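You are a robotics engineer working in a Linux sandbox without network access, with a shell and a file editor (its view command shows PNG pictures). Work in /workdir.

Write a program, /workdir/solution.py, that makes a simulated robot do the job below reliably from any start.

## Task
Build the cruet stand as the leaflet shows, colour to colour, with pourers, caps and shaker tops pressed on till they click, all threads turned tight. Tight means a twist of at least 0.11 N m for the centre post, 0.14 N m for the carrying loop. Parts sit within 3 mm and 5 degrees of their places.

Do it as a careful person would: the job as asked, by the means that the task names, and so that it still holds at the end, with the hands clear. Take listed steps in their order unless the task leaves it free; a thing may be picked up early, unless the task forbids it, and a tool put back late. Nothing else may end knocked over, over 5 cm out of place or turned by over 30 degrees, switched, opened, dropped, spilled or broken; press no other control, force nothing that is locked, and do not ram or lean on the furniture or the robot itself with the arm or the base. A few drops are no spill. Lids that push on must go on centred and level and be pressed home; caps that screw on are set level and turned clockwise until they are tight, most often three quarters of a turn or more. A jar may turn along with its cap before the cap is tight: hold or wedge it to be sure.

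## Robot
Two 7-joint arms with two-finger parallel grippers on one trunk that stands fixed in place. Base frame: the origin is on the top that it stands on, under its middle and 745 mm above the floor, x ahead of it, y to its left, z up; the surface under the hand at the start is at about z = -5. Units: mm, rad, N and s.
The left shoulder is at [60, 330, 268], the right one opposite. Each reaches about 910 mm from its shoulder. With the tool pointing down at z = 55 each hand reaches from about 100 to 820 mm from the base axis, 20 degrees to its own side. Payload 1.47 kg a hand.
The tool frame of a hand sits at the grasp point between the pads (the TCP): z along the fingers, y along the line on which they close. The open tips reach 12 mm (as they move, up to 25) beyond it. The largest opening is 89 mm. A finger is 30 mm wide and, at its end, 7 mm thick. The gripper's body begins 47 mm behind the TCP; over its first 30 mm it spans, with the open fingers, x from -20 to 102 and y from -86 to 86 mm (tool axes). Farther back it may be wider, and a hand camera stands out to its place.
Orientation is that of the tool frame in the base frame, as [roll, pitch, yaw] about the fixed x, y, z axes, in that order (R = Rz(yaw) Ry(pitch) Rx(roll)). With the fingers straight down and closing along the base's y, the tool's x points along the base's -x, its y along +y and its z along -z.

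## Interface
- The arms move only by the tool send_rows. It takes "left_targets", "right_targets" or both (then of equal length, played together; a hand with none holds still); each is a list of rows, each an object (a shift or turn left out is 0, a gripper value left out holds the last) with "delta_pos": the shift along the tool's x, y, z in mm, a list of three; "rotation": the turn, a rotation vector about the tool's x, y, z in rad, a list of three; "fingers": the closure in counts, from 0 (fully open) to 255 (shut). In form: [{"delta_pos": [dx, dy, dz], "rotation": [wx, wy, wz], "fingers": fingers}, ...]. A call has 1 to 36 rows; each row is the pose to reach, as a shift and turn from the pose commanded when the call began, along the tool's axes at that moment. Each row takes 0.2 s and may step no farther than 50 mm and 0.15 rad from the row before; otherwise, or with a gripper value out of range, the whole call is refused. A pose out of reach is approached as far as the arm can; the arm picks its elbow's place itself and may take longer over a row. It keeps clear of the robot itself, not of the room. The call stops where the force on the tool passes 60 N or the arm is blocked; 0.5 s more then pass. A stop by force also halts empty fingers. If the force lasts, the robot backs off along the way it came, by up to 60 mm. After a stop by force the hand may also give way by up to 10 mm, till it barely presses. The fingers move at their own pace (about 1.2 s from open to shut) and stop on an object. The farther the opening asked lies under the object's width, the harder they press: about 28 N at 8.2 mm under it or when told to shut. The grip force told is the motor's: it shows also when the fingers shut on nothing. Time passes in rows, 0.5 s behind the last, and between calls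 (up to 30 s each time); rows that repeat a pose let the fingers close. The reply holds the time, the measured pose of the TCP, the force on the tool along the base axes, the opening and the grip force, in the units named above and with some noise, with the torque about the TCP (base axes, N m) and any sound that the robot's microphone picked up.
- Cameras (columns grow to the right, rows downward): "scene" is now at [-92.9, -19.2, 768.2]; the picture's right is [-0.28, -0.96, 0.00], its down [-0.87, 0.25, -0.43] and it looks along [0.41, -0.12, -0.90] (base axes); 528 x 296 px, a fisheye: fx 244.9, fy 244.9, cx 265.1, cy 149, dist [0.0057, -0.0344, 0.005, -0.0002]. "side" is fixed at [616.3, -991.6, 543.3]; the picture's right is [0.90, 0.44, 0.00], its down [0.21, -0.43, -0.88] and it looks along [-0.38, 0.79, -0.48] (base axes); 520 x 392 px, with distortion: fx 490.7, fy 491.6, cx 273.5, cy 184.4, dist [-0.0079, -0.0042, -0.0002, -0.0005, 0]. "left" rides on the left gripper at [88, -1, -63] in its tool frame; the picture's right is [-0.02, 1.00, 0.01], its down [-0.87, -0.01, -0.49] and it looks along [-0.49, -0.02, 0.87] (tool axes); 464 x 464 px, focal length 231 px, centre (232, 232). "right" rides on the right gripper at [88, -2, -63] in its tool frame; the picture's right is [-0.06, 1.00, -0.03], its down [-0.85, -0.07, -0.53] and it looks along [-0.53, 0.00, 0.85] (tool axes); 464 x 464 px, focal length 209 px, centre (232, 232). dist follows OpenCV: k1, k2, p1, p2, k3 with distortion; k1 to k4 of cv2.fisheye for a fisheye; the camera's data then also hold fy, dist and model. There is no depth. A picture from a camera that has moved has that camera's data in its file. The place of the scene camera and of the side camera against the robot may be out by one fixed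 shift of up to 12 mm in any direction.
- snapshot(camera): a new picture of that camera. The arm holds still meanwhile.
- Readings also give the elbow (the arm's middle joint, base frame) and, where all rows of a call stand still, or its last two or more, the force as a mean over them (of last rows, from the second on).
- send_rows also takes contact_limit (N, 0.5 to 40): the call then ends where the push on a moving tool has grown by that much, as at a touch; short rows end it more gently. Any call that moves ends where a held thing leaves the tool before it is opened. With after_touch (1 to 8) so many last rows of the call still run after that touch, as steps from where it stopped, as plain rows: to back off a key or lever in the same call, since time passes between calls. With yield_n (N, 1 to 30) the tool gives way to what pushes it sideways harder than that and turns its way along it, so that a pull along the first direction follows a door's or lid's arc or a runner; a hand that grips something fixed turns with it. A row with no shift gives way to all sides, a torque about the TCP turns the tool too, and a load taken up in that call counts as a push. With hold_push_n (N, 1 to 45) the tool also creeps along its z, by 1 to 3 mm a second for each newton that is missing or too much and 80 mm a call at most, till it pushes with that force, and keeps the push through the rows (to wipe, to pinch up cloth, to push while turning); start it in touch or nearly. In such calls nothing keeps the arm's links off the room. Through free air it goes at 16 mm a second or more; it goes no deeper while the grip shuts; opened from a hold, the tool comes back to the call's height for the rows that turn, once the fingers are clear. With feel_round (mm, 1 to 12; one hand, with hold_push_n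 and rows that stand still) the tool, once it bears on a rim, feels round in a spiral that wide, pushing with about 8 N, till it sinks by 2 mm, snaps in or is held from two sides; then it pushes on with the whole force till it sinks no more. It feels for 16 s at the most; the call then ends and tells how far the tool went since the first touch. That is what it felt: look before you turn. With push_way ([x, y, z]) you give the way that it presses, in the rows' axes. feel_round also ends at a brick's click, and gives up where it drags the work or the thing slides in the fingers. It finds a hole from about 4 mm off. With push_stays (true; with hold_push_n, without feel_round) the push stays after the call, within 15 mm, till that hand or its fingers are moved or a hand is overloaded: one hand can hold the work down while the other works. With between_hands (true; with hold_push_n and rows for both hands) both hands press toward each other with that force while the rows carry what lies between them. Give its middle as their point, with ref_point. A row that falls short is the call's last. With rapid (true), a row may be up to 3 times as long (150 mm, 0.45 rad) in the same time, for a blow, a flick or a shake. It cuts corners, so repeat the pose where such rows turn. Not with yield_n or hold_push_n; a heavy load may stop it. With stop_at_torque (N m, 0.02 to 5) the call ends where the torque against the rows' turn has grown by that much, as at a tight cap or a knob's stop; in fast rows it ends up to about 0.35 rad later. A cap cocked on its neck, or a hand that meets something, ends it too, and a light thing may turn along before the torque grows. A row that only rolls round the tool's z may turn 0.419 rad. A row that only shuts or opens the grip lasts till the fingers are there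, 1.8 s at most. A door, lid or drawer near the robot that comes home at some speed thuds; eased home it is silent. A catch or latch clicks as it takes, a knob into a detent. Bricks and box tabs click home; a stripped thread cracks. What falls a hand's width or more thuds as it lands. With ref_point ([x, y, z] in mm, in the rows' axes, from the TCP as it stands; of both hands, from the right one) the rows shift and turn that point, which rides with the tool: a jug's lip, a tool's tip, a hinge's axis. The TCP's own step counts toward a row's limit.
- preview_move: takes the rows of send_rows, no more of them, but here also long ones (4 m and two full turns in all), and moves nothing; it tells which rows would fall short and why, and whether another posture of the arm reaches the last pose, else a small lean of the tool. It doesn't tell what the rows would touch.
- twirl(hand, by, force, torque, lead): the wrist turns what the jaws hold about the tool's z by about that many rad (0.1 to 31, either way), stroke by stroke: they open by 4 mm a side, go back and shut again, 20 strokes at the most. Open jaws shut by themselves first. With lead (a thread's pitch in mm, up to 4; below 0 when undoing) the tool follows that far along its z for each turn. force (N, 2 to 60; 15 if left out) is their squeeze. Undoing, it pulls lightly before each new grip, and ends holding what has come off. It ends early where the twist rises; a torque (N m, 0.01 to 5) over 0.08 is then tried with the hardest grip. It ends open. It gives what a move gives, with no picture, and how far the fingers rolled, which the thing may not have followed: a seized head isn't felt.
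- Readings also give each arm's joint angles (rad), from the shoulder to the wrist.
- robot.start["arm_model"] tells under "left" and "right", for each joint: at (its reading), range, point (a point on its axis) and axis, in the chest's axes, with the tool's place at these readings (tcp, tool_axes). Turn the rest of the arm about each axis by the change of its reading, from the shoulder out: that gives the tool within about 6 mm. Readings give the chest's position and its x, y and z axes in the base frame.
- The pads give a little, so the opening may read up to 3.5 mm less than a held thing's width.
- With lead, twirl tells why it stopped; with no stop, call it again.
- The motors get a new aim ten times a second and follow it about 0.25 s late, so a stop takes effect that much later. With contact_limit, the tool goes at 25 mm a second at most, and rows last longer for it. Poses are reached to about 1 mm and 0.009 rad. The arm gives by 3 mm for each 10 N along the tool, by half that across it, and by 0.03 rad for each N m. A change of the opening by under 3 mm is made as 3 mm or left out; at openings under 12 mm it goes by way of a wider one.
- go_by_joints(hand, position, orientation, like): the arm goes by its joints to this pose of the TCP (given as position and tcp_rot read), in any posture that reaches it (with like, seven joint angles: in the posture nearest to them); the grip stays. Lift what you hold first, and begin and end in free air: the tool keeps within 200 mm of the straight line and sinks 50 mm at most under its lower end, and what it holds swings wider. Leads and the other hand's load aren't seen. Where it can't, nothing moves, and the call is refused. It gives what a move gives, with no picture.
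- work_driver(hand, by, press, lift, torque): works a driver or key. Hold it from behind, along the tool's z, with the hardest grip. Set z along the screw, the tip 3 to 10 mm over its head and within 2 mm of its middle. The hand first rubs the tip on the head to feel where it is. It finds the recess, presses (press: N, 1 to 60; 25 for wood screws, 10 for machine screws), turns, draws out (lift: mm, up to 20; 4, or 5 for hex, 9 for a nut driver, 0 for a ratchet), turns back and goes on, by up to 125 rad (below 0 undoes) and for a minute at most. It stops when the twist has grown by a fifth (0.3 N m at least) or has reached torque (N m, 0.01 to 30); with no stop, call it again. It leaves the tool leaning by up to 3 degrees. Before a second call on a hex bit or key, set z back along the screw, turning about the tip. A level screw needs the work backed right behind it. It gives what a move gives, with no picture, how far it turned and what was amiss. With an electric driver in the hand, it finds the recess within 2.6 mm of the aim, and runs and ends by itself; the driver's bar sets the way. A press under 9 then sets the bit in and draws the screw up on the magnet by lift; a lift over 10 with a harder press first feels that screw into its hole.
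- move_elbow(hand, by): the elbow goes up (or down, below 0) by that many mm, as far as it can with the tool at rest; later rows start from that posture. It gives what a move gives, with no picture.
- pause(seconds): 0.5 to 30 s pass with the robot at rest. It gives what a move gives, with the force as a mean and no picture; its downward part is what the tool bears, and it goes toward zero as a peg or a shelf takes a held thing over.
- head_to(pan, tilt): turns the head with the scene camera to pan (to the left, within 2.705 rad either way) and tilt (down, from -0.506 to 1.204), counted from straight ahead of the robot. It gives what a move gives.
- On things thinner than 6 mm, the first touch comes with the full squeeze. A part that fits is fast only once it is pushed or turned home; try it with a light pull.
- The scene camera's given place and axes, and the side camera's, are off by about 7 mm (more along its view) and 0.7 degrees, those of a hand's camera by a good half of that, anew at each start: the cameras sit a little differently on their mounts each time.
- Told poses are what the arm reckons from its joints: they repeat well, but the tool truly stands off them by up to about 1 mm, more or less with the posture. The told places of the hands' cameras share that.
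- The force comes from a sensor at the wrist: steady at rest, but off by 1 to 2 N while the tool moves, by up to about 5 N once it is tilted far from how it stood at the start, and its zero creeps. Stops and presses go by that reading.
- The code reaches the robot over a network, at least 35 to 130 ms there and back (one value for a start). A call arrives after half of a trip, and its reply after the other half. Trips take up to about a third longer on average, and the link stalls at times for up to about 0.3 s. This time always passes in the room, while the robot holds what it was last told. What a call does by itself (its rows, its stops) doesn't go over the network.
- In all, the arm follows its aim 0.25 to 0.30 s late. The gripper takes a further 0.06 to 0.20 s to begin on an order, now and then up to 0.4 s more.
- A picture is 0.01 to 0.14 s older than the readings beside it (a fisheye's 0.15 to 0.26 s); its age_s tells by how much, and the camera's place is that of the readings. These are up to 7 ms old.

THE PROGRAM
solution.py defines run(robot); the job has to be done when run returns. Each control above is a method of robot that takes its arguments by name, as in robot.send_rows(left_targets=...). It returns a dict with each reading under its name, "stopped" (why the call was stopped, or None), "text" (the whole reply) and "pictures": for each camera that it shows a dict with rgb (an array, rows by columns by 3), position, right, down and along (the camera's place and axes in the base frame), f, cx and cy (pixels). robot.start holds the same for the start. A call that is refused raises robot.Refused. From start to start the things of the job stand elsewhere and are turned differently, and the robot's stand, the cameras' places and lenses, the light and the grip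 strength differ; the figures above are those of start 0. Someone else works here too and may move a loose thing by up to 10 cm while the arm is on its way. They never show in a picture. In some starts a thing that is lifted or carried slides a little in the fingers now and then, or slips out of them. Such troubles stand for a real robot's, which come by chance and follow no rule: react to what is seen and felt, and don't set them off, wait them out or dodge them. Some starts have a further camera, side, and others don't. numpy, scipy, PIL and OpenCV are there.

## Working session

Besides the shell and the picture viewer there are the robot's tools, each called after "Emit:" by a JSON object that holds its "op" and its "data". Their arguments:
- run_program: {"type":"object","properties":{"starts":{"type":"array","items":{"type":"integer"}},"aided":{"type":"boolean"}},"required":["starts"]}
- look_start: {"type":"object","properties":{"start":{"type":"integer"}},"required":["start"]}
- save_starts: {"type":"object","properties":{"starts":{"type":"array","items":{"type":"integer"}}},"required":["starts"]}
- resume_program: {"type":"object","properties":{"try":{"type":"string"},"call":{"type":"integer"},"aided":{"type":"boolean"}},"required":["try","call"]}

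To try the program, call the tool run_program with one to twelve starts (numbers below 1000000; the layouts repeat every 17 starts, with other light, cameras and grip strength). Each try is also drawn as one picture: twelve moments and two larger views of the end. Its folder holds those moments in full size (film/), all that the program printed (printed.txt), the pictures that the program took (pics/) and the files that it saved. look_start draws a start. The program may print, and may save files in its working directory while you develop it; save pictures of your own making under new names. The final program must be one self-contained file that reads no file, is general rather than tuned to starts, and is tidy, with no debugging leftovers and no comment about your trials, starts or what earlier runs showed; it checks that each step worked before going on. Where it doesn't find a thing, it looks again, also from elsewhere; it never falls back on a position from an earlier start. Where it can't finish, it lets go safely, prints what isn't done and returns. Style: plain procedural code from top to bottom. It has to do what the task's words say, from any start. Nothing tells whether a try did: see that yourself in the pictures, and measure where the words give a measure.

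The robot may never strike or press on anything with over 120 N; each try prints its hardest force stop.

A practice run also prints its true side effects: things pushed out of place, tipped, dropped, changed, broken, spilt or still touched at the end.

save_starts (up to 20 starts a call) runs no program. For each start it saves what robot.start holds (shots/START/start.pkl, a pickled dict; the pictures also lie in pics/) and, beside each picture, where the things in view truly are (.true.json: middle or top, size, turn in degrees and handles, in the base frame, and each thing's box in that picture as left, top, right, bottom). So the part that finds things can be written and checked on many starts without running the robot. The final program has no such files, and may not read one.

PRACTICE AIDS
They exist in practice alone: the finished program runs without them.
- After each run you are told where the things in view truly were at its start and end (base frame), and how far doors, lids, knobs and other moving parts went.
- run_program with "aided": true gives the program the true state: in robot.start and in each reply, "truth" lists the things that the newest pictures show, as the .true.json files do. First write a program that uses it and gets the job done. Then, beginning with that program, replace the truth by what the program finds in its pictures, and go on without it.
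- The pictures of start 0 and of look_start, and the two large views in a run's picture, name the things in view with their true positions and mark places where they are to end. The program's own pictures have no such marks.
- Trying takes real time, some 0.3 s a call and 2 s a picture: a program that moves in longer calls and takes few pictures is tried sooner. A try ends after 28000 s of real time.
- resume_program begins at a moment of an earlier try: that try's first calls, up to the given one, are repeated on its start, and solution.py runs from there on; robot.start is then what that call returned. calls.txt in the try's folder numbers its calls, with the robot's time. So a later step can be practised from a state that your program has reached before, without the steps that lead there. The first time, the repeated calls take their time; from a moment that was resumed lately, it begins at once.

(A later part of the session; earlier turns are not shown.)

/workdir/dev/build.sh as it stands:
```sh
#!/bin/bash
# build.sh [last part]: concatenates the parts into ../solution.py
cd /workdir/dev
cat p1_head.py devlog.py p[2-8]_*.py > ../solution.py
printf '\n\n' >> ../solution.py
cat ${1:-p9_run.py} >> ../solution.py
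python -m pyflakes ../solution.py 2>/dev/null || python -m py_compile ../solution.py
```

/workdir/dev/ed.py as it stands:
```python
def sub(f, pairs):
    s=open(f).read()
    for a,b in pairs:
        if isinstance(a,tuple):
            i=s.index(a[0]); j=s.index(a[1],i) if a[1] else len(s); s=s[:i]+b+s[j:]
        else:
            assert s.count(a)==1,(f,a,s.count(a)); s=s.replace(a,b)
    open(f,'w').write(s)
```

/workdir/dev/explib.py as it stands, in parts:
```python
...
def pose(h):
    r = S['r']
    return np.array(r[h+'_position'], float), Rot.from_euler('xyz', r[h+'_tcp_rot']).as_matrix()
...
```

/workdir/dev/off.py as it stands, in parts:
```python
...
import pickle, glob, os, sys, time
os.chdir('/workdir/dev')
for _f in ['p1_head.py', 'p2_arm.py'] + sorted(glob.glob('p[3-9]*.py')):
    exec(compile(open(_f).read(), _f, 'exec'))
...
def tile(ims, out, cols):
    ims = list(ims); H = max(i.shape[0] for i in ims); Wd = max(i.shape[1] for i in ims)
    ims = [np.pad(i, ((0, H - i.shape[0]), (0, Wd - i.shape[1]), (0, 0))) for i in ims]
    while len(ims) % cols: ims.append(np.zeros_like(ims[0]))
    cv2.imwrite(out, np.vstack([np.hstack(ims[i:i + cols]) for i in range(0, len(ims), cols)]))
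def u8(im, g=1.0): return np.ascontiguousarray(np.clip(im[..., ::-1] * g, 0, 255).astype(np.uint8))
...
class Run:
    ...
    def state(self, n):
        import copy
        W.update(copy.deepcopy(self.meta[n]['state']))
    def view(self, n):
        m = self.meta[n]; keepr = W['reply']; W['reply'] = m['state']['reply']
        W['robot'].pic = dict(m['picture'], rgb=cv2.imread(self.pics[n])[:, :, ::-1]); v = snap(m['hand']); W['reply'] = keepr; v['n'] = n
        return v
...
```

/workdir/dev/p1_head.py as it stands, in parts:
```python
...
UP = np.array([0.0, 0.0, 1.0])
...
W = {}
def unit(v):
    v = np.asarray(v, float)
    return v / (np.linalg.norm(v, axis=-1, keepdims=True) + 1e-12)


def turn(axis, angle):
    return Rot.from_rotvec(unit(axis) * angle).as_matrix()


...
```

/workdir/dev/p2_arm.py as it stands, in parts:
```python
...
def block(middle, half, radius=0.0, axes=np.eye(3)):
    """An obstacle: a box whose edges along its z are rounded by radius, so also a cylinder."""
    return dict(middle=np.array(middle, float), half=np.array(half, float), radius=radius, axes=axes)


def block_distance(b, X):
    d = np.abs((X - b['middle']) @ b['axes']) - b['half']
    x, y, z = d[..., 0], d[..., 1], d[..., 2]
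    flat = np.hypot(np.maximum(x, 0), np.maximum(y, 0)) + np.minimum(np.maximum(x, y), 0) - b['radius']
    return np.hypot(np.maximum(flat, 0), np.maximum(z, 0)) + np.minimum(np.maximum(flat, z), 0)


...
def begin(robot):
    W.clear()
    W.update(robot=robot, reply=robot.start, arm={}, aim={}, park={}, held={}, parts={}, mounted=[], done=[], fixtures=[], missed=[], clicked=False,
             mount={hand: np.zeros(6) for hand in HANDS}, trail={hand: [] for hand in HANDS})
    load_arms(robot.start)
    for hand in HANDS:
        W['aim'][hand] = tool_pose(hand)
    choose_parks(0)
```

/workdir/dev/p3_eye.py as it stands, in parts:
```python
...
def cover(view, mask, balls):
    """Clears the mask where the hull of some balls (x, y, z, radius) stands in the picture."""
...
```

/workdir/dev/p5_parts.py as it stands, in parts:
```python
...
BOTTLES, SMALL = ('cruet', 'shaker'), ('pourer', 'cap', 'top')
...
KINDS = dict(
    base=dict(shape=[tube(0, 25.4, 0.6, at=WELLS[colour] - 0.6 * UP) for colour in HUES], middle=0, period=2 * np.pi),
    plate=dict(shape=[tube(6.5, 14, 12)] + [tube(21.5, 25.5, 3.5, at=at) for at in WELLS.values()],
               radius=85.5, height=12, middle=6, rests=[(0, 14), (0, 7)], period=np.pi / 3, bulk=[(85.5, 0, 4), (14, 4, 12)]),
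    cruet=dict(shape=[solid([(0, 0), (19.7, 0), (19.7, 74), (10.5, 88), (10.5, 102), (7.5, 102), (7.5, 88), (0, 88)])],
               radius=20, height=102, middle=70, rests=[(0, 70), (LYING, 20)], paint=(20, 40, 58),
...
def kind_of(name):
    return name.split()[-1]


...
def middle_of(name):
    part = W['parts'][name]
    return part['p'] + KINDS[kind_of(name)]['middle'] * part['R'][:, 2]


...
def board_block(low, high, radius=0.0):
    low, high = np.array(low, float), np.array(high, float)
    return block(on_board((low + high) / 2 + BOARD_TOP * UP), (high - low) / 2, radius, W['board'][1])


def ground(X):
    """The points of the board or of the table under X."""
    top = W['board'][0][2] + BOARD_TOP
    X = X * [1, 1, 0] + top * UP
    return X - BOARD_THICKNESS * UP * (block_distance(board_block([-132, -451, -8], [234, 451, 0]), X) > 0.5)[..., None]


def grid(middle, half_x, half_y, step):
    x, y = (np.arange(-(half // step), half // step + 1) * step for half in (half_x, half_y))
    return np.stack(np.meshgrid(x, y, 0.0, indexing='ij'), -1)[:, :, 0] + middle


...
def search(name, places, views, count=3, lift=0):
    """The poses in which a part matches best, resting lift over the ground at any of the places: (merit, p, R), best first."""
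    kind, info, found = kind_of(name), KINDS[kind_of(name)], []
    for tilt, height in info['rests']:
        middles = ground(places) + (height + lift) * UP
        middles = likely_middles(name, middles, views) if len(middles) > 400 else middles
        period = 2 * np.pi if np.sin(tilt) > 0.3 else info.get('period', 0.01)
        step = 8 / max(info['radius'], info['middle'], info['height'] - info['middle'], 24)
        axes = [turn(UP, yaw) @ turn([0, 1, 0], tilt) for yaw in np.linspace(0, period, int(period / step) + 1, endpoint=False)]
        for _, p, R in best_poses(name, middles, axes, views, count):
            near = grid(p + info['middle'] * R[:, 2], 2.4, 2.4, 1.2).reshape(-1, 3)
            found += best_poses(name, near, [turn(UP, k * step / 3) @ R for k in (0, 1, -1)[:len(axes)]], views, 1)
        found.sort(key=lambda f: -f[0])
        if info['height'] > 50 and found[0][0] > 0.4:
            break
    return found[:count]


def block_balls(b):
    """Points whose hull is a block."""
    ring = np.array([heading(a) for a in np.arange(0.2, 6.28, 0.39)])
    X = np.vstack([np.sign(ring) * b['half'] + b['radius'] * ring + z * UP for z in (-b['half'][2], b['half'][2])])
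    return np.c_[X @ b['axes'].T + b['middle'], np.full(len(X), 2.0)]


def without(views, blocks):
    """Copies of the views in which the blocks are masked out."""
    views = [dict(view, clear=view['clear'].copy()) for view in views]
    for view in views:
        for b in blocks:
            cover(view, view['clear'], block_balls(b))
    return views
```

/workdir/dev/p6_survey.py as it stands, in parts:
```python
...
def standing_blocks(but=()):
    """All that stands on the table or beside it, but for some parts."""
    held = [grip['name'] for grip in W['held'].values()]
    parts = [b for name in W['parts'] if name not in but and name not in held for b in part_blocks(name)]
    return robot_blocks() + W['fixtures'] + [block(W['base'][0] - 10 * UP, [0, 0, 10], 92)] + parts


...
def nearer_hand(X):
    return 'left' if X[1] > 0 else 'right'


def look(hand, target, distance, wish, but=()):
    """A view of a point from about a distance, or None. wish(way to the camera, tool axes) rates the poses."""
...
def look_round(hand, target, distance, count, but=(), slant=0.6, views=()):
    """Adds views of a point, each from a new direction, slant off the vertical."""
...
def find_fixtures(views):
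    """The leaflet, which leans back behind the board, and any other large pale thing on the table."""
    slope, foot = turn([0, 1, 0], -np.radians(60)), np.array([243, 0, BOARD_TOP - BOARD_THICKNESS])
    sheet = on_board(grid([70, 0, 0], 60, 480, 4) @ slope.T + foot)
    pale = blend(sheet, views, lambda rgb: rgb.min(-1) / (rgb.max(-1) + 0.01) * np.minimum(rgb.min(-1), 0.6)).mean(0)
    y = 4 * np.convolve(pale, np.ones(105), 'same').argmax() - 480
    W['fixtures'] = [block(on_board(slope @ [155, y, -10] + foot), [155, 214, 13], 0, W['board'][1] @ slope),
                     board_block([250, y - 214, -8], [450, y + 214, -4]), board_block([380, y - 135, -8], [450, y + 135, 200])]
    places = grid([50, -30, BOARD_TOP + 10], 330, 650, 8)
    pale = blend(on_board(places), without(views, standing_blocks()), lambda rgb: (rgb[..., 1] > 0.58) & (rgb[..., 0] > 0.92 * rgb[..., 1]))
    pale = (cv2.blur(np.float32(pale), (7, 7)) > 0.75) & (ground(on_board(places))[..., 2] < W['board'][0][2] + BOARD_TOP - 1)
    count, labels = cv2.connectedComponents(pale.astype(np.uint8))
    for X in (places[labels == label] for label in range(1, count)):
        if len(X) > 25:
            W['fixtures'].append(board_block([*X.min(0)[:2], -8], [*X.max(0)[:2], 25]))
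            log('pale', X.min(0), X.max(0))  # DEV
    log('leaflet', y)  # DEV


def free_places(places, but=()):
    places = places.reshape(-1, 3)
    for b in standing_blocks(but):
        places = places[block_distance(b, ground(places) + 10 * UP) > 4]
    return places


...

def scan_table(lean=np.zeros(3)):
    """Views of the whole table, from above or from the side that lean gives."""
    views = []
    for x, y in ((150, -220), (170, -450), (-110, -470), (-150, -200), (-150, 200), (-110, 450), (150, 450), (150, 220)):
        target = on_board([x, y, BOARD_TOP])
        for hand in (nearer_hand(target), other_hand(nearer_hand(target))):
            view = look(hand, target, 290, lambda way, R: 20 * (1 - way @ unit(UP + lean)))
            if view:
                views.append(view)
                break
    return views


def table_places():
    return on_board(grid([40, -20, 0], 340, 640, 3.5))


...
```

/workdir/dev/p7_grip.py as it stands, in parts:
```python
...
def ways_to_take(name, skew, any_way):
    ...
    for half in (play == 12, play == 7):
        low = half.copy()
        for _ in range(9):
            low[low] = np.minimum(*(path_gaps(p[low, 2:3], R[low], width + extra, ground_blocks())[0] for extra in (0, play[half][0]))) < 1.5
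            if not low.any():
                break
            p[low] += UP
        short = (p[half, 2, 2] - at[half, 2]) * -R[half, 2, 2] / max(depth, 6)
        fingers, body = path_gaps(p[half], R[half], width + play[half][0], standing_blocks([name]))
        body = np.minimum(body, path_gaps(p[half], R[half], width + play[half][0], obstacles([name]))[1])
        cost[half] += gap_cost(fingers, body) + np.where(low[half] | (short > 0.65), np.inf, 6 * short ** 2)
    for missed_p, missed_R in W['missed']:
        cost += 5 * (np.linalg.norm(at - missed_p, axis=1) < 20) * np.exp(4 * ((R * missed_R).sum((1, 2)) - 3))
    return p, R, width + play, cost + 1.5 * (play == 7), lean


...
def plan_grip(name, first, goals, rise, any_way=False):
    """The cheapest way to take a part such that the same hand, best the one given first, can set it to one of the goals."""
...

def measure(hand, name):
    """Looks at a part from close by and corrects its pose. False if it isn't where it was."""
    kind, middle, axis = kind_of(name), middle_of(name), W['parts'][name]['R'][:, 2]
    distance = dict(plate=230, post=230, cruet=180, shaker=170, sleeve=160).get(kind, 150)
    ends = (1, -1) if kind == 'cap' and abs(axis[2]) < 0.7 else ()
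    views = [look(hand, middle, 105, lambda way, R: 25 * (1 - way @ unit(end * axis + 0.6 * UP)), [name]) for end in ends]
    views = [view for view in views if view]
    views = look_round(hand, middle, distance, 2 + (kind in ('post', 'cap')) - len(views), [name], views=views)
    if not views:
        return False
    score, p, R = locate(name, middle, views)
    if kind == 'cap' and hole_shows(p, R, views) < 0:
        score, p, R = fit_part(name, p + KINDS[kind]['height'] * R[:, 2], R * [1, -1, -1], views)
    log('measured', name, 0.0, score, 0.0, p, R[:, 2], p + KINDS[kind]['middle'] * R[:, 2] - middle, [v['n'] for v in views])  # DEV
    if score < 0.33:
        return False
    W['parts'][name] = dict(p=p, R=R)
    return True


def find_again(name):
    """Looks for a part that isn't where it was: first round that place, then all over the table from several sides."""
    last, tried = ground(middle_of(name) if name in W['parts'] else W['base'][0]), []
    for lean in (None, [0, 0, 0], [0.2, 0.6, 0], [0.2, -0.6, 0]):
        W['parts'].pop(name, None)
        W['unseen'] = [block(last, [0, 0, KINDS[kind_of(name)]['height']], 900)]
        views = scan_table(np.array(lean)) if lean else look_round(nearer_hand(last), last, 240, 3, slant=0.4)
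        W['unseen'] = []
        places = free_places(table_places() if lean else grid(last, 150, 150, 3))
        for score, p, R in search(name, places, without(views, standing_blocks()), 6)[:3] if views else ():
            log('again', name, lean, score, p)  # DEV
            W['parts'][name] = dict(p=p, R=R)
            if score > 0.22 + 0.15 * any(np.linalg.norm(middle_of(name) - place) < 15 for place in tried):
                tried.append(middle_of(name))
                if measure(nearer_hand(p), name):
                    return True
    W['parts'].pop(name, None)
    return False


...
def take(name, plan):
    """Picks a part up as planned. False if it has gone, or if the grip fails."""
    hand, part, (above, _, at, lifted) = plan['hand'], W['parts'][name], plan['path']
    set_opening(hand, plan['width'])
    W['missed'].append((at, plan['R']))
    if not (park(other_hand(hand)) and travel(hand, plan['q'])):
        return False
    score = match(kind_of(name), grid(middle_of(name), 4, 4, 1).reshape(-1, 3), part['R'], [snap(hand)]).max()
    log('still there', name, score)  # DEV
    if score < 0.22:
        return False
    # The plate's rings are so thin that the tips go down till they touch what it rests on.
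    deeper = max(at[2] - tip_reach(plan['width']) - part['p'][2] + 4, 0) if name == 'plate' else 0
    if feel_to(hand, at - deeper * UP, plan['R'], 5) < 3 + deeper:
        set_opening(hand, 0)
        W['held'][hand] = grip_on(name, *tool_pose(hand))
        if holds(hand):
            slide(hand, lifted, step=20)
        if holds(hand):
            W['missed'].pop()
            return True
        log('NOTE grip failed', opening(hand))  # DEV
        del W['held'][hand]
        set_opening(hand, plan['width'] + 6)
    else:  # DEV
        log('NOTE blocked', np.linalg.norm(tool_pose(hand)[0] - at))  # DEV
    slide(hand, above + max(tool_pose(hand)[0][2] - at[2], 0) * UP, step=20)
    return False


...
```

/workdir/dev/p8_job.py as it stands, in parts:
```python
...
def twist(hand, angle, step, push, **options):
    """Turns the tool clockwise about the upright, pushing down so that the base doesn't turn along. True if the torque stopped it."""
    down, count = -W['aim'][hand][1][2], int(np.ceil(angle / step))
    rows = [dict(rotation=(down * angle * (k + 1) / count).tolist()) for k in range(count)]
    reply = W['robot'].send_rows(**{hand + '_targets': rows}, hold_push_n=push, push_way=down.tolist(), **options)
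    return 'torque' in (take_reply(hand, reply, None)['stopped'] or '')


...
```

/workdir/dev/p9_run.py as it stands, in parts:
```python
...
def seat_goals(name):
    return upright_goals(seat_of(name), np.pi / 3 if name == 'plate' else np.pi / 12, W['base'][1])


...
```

View /tmp/m.png

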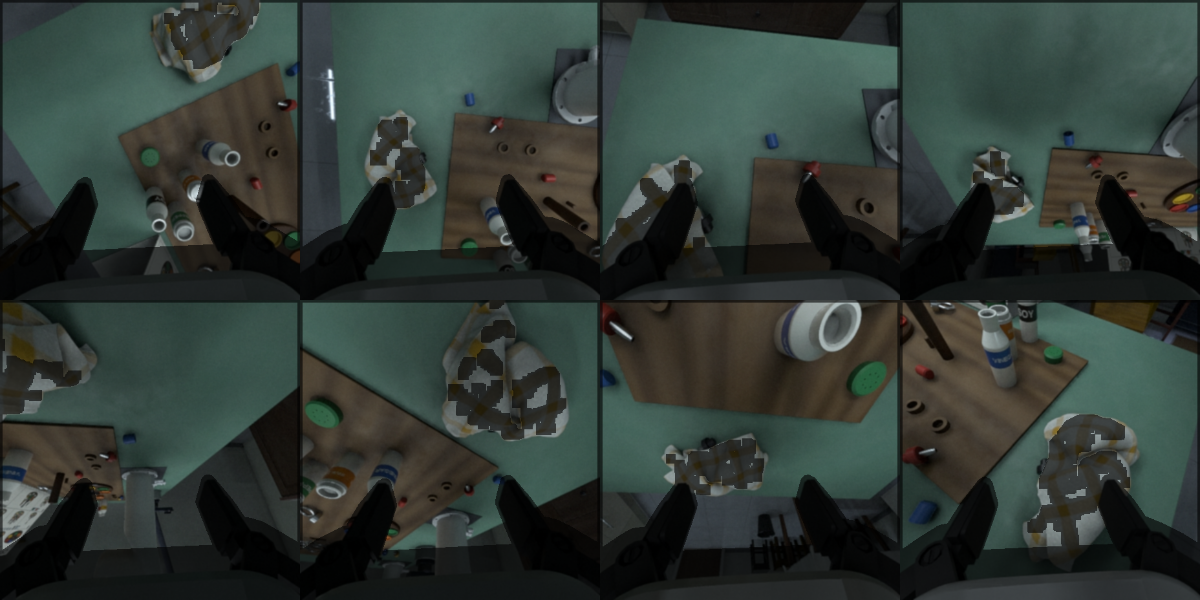

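```bash
cd /workdir/dev; cat > /tmp/e.py <<'E'
import sys; sys.path.insert(0,'/workdir/dev')
from ed import sub
sub('p5_parts.py',[
("""    kind, info, found = kind_of(name), KINDS[kind_of(name)], []
    for tilt""","""    kind, info, found = kind_of(name), KINDS[kind_of(name)], []
    views = [without_cloth(view) for view in views] if kind in SMALL else views
    for tilt"""),
("""            cover(view, view['clear'], block_balls(b))
    return views
""","""            cover(view, view['clear'], block_balls(b))
    return views


def without_cloth(view):
    \"\"\"A copy of a view in which a pale cloth is masked out up to its rim, since that may hang over a small part.\"\"\"
    away, (red, green, _) = np.ones_like(view['clear']), cv2.split(view['rgb'])
    for b in W['cloths']:
        cover(view, away, block_balls(dict(b, radius=55)))
    if away.all():
        return view
    pale = (away == 0) & (red > 0.85 * green) & (green > 0.55 * np.percentile(green[away == 0], 90))
    return dict(view, clear=view['clear'] * (1 - cv2.morphologyEx(cv2.medianBlur(np.uint8(pale), 5), cv2.MORPH_OPEN, np.ones((13, 13)))))
""")])
sub('p2_arm.py',[("fixtures=[], missed=[], clicked=False,\n            ","fixtures=[], cloths=[], missed=[],\n             clicked=False,")])
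sub('p6_survey.py',[
("W['fixtures'] + [block","W['fixtures'] + W['cloths'] + [block"),
("and any other large pale thing on the table","and any pale cloth on the table"),
("W['fixtures'].append(board_block([*X","W['cloths'].append(board_block([*X")])
sub('p7_grip.py',[
(("def measure(hand, name):","    if not views:\n        return False\n    score, p, R = locate"),
'''def off_cloth(name):
    """For each cloth that may hang over a part, the level direction in which the part lies open."""
    middle = middle_of(name)
    slopes = [block_distance(b, middle + np.eye(3)) - block_distance(b, middle) for b in W['cloths'] if block_distance(b, middle) < 50]
    return [unit(slope * [1, 1, 0]) for slope in slopes if kind_of(name) in SMALL]


def measure(hand, name):
    """Looks at a part from close by and corrects its pose. False if it isn't where it was."""
    kind, middle, axis = kind_of(name), middle_of(name), W['parts'][name]['R'][:, 2]
    distance = dict(plate=230, post=230, cruet=180, shaker=170, sleeve=160).get(kind, 150)
    sides = [axis, -axis] if kind == 'cap' and abs(axis[2]) < 0.7 else []
    sides += [turn(UP, yaw) @ side for side in off_cloth(name) for yaw in (-0.9, 0, 0.9)]
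    views = [look(hand, middle, 105, lambda way, R: 25 * (1 - way @ unit(side + 0.6 * UP)), [name]) for side in sides]
    views = [view for view in views if view]
    views = look_round(hand, middle, distance, 2 + (kind in ('post', 'loop', 'cap')) - len(views), [name], views=views)
'''),
("    if score < 0.22:\n        return False\n    # The plate","    if score < 0.22 and not off_cloth(name):\n        return False\n    # The plate"),
("for lean in (None, [0, 0, 0], [0.2, 0.6, 0], [0.2, -0.6, 0]):","for lean, least in ((None, 0.22), ([0, 0, 0], 0.22), ([0.2, 0.6, 0], 0.17), ([0.2, -0.6, 0], 0.14)):"),
("if score > 0.22 + 0.15 * any(np.linalg.norm(middle_of(name) - place) < 15 for place in tried):","if score > (0.37 if any(np.linalg.norm(middle_of(name) - place) < 15 for place in tried) else least):"),
])
sub('p8_job.py',[("int(np.ceil(angle / step))\n    rows = [dict(rotation","max(int(np.ceil(angle / step)), 1)\n    rows = [dict(rotation")])
E
python /tmp/e.py; cat > /tmp/a.py <<'E'
import sys; sys.path.insert(0,'/workdir/dev')
from off import *
X=np.array([194,-681,12.])
for run in ('021_start33','014_start16'):
    r=Run(run); N=len(r.meta)-1
    r.state(N); W['parts'].pop('black pourer',None); W['cloths']=[W['fixtures'].pop()]; W['unseen']=[]
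    vs=r.views(range(3,22))
    print([(round(float(s),2),p.round()) for s,p,R in search('black pourer',free_places(table_places()),without(vs,standing_blocks()),6)])
    W['parts']['black pourer']=dict(p=np.array([205.2,-674.7,11.7]),R=turn(UP,np.arctan2(-.55,-.84))@turn([0,1,0],np.pi/2))
    print(off_cloth('black pourer'),block_distance(W['cloths'][0],X))
    plan_grip('black pourer','right',seat_goals('black pourer'),28)
r=Run('021_start33'); r.state(len(r.meta)-1); W['cloths']=[W['fixtures'].pop()]
vs=[without_cloth(v) for v in r.views((14,15,71,72,73,77,78,79))]
tile([cv2.resize(u8(v['rgb']*(0.4+0.6*v['clear'][...,None])),(250,250)) for v in vs],'/tmp/m.png',4)
E
python /tmp/a.py
```

```text
[(0.27, array([ 195., -681.,   -0.])), (0.2, array([ 291., -734.,   -0.])), (0.2, array([ -21., -333.,   12.])), (0.19, array([  -5., -270.,   12.])), (0.17, array([ -10., -359.,   -0.])), (0.16, array([ 155., -703.,   -0.]))]
[array([ 0.1 ,  0.99, -0.  ])] 43.766685869743384
grip black pourer ('right', -60, 0, 2.7, 3.7, 4.8) [-1.39  0.19 -0.12  2.33  0.58  0.98 -2.5 ]
[(0.21, array([ 190., -683.,   -2.])), (0.19, array([ -18., -315.,   11.])), (0.19, array([ -11., -272.,   11.])), (0.17, array([68., 10., -2.])), (0.13, array([133., 375.,  -2.])), (0.13, array([ 201., -678.,   11.]))]
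[array([ 0.1 ,  0.99, -0.  ])] 17.39907882111592
grip black pourer None None
```

View /tmp/m.png

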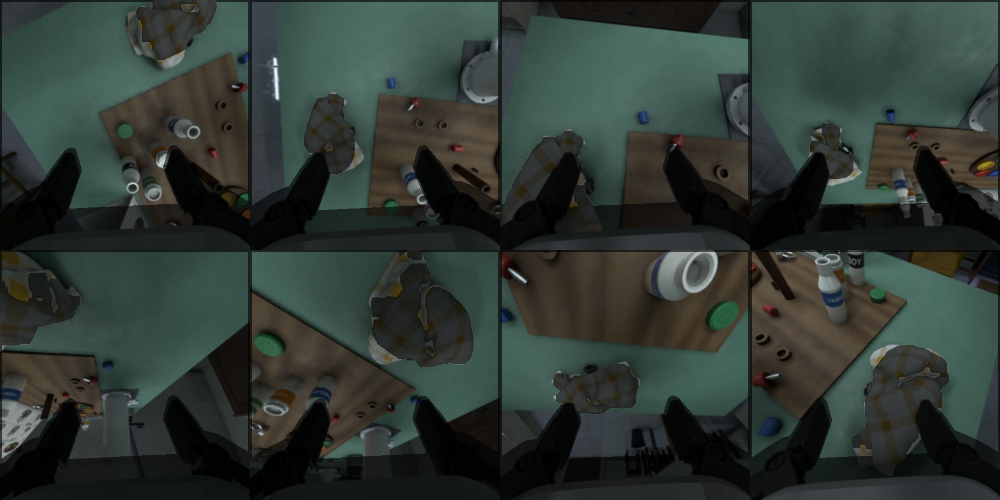

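```bash
cd /workdir/dev; cat > /tmp/e.py <<'E'
import sys; sys.path.insert(0,'/workdir/dev')
from ed import sub
sub('p5_parts.py',[
("""    return dict(view, clear=view['clear'] * (1 - cv2.morphologyEx(cv2.medianBlur(np.uint8(pale), 5), cv2.MORPH_OPEN, np.ones((13, 13)))))
""","""    core = cv2.erode(cv2.medianBlur(np.uint8(pale), 5), np.ones((13, 13)))
    return dict(view, clear=view['clear'] * (1 - cv2.dilate(core, np.ones((7, 7)))))
"""),("masked out up to its rim, since that may","masked out, since its rim may")])
sub('p6_survey.py',[("W['cloths'] + [block","W['cloths'] * ('cloth' not in but) + [block")])
sub('p7_grip.py',[("block_distance(b, middle) < 50","block_distance(b, middle) < 70"),("standing_blocks([name]))\n        body","standing_blocks([name, 'cloth']))\n        body")])
E
python /tmp/e.py; python /tmp/a.py; ./build.sh
```

```text
[(0.24, array([ 206., -675.,   12.])), (0.22, array([ 298., -746.,   -0.])), (0.2, array([ -21., -333.,   12.])), (0.19, array([  -5., -270.,   12.])), (0.17, array([ -10., -359.,   -0.])), (0.16, array([ 155., -703.,   -0.]))]
[array([ 0.1 ,  0.99, -0.  ])] 43.766685869743384
grip black pourer ('right', -60, 0, 2.7, 3.7, 4.8) [-1.39  0.19 -0.12  2.33  0.58  0.98 -2.5 ]
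[(0.19, array([ -18., -315.,   11.])), (0.19, array([ -11., -272.,   11.])), (0.17, array([68., 10., -2.])), (0.13, array([133., 375.,  -2.])), (0.13, array([ 192., -676.,   -2.])), (0.13, array([ 201., -678.,   11.]))]
[array([ 0.1 ,  0.99, -0.  ])] 17.39907882111592
grip black pourer ('right', -60, 0, 5.5, 8.7, 9.6) [ 0.05 -0.78 -1.71  2.57 -0.36  0.64 -1.99]
```

```bash
cd /workdir/dev; for k in 11 15 19; do sed -i -E "s/cv2.dilate\(core, np.ones\(\([0-9]+, [0-9]+\)\)\)/cv2.dilate(core, np.ones(($k, $k)))/" p5_parts.py; python /tmp/a.py | grep '^\[('; done
```

```text
[(0.22, array([ 194., -681.,   -0.])), (0.22, array([ 298., -746.,   -0.])), (0.2, array([ -21., -333.,   12.])), (0.19, array([  -5., -270.,   12.])), (0.17, array([ -10., -359.,   -0.])), (0.16, array([ 155., -703.,   -0.]))]
[(0.19, array([ -18., -315.,   11.])), (0.19, array([ -11., -272.,   11.])), (0.17, array([68., 10., -2.])), (0.14, array([ 192., -675.,   -2.])), (0.13, array([133., 375.,  -2.])), (0.12, array([ 201., -678.,   11.]))]
[(0.22, array([ 291., -734.,   -0.])), (0.2, array([ -21., -333.,   12.])), (0.19, array([  -5., -270.,   12.])), (0.17, array([ -10., -359.,   -0.])), (0.15, array([ 463., -517.,    8.])), (0.13, array([ 156., -703.,   -0.]))]
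[(0.24, array([ 190., -682.,   -2.])), (0.19, array([ -18., -315.,   11.])), (0.19, array([ -11., -272.,   11.])), (0.17, array([68., 10., -2.])), (0.13, array([133., 375.,  -2.])), (0.11, array([ 201., -678.,   11.]))]
[(0.31, array([ 194., -679.,   -0.])), (0.2, array([ -21., -333.,   12.])), (0.19, array([  -5., -270.,   12.])), (0.17, array([ 310., -757.,   12.])), (0.17, array([ -10., -359.,   -0.])), (0.15, array([ 463., -517.,    8.]))]
[(0.25, array([ 191., -681.,   -2.])), (0.19, array([ -18., -315.,   11.])), (0.19, array([ -11., -272.,   11.])), (0.17, array([68., 10., -2.])), (0.13, array([133., 375.,  -2.])), (0.11, array([ 201., -671.,   11.]))]
```

```bash
cd /workdir/dev; sed -i -E "s/cv2.dilate\(core, np.ones\(\([0-9]+, [0-9]+\)\)\)/cv2.dilate(core, np.ones((13, 13)))/" p5_parts.py; cat > /tmp/e.py <<'E'
import sys; sys.path.insert(0,'/workdir/dev')
from ed import sub
sub('p7_grip.py',[
(("def find_again(name):","        for score, p, R in search(name, places, without"),
'''def find_again(name):
    """Looks for a part that isn't where it was: round that place, under a cloth's rim, then all over the table from several sides."""
    last, tried = ground(middle_of(name) if name in W['parts'] else W['base'][0]), []
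    rounds = [(last, 3, 0.4, 0.22)] + [(ground(b['middle']), 5, 1.0, 0.2) for b in W['cloths'] if kind_of(name) in SMALL]
    for spot, count, slant, least in rounds + [(None, 0, 0.0, 0.22), (None, 0, 0.6, 0.17), (None, 0, -0.6, 0.14)]:
        W['parts'].pop(name, None)
        W['unseen'] = [block(last, [0, 0, KINDS[kind_of(name)]['height']], 900)]
        views = look_round(nearer_hand(spot), spot, 240, count, ['cloth'], slant) if count else scan_table(slant)
        W['unseen'] = []
        places = free_places(grid(spot, 150, 150, 3) if count else table_places())
''')])
sub('p6_survey.py',[("def scan_table(lean=np.zeros(3)):","def scan_table(slant=0.0):"),("from above or from the side that lean gives","from above or, with a slant, from its left or right"),
("unit(UP + lean)","unit([abs(slant) / 3, slant, 1])")])
E
python /tmp/e.py; ./build.sh; sed -n '/^def find_again/,/^def holds/p' p7_grip.py
```

```text
def find_again(name):
    """Looks for a part that isn't where it was: round that place, under a cloth's rim, then all over the table from several sides."""
    last, tried = ground(middle_of(name) if name in W['parts'] else W['base'][0]), []
    rounds = [(last, 3, 0.4, 0.22)] + [(ground(b['middle']), 5, 1.0, 0.2) for b in W['cloths'] if kind_of(name) in SMALL]
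    for spot, count, slant, least in rounds + [(None, 0, 0.0, 0.22), (None, 0, 0.6, 0.17), (None, 0, -0.6, 0.14)]:
        W['parts'].pop(name, None)
        W['unseen'] = [block(last, [0, 0, KINDS[kind_of(name)]['height']], 900)]
        views = look_round(nearer_hand(spot), spot, 240, count, ['cloth'], slant) if count else scan_table(slant)
        W['unseen'] = []
        places = free_places(grid(spot, 150, 150, 3) if count else table_places())
        for score, p, R in search(name, places, without(views, standing_blocks()), 6)[:3] if views else ():
            log('again', name, lean, score, p)  # DEV
            W['parts'][name] = dict(p=p, R=R)
            if score > (0.37 if any(np.linalg.norm(middle_of(name) - place) < 15 for place in tried) else least):
                tried.append(middle_of(name))
                if measure(nearer_hand(p), name):
                    return True
    W['parts'].pop(name, None)
    return False


def holds(hand):
```

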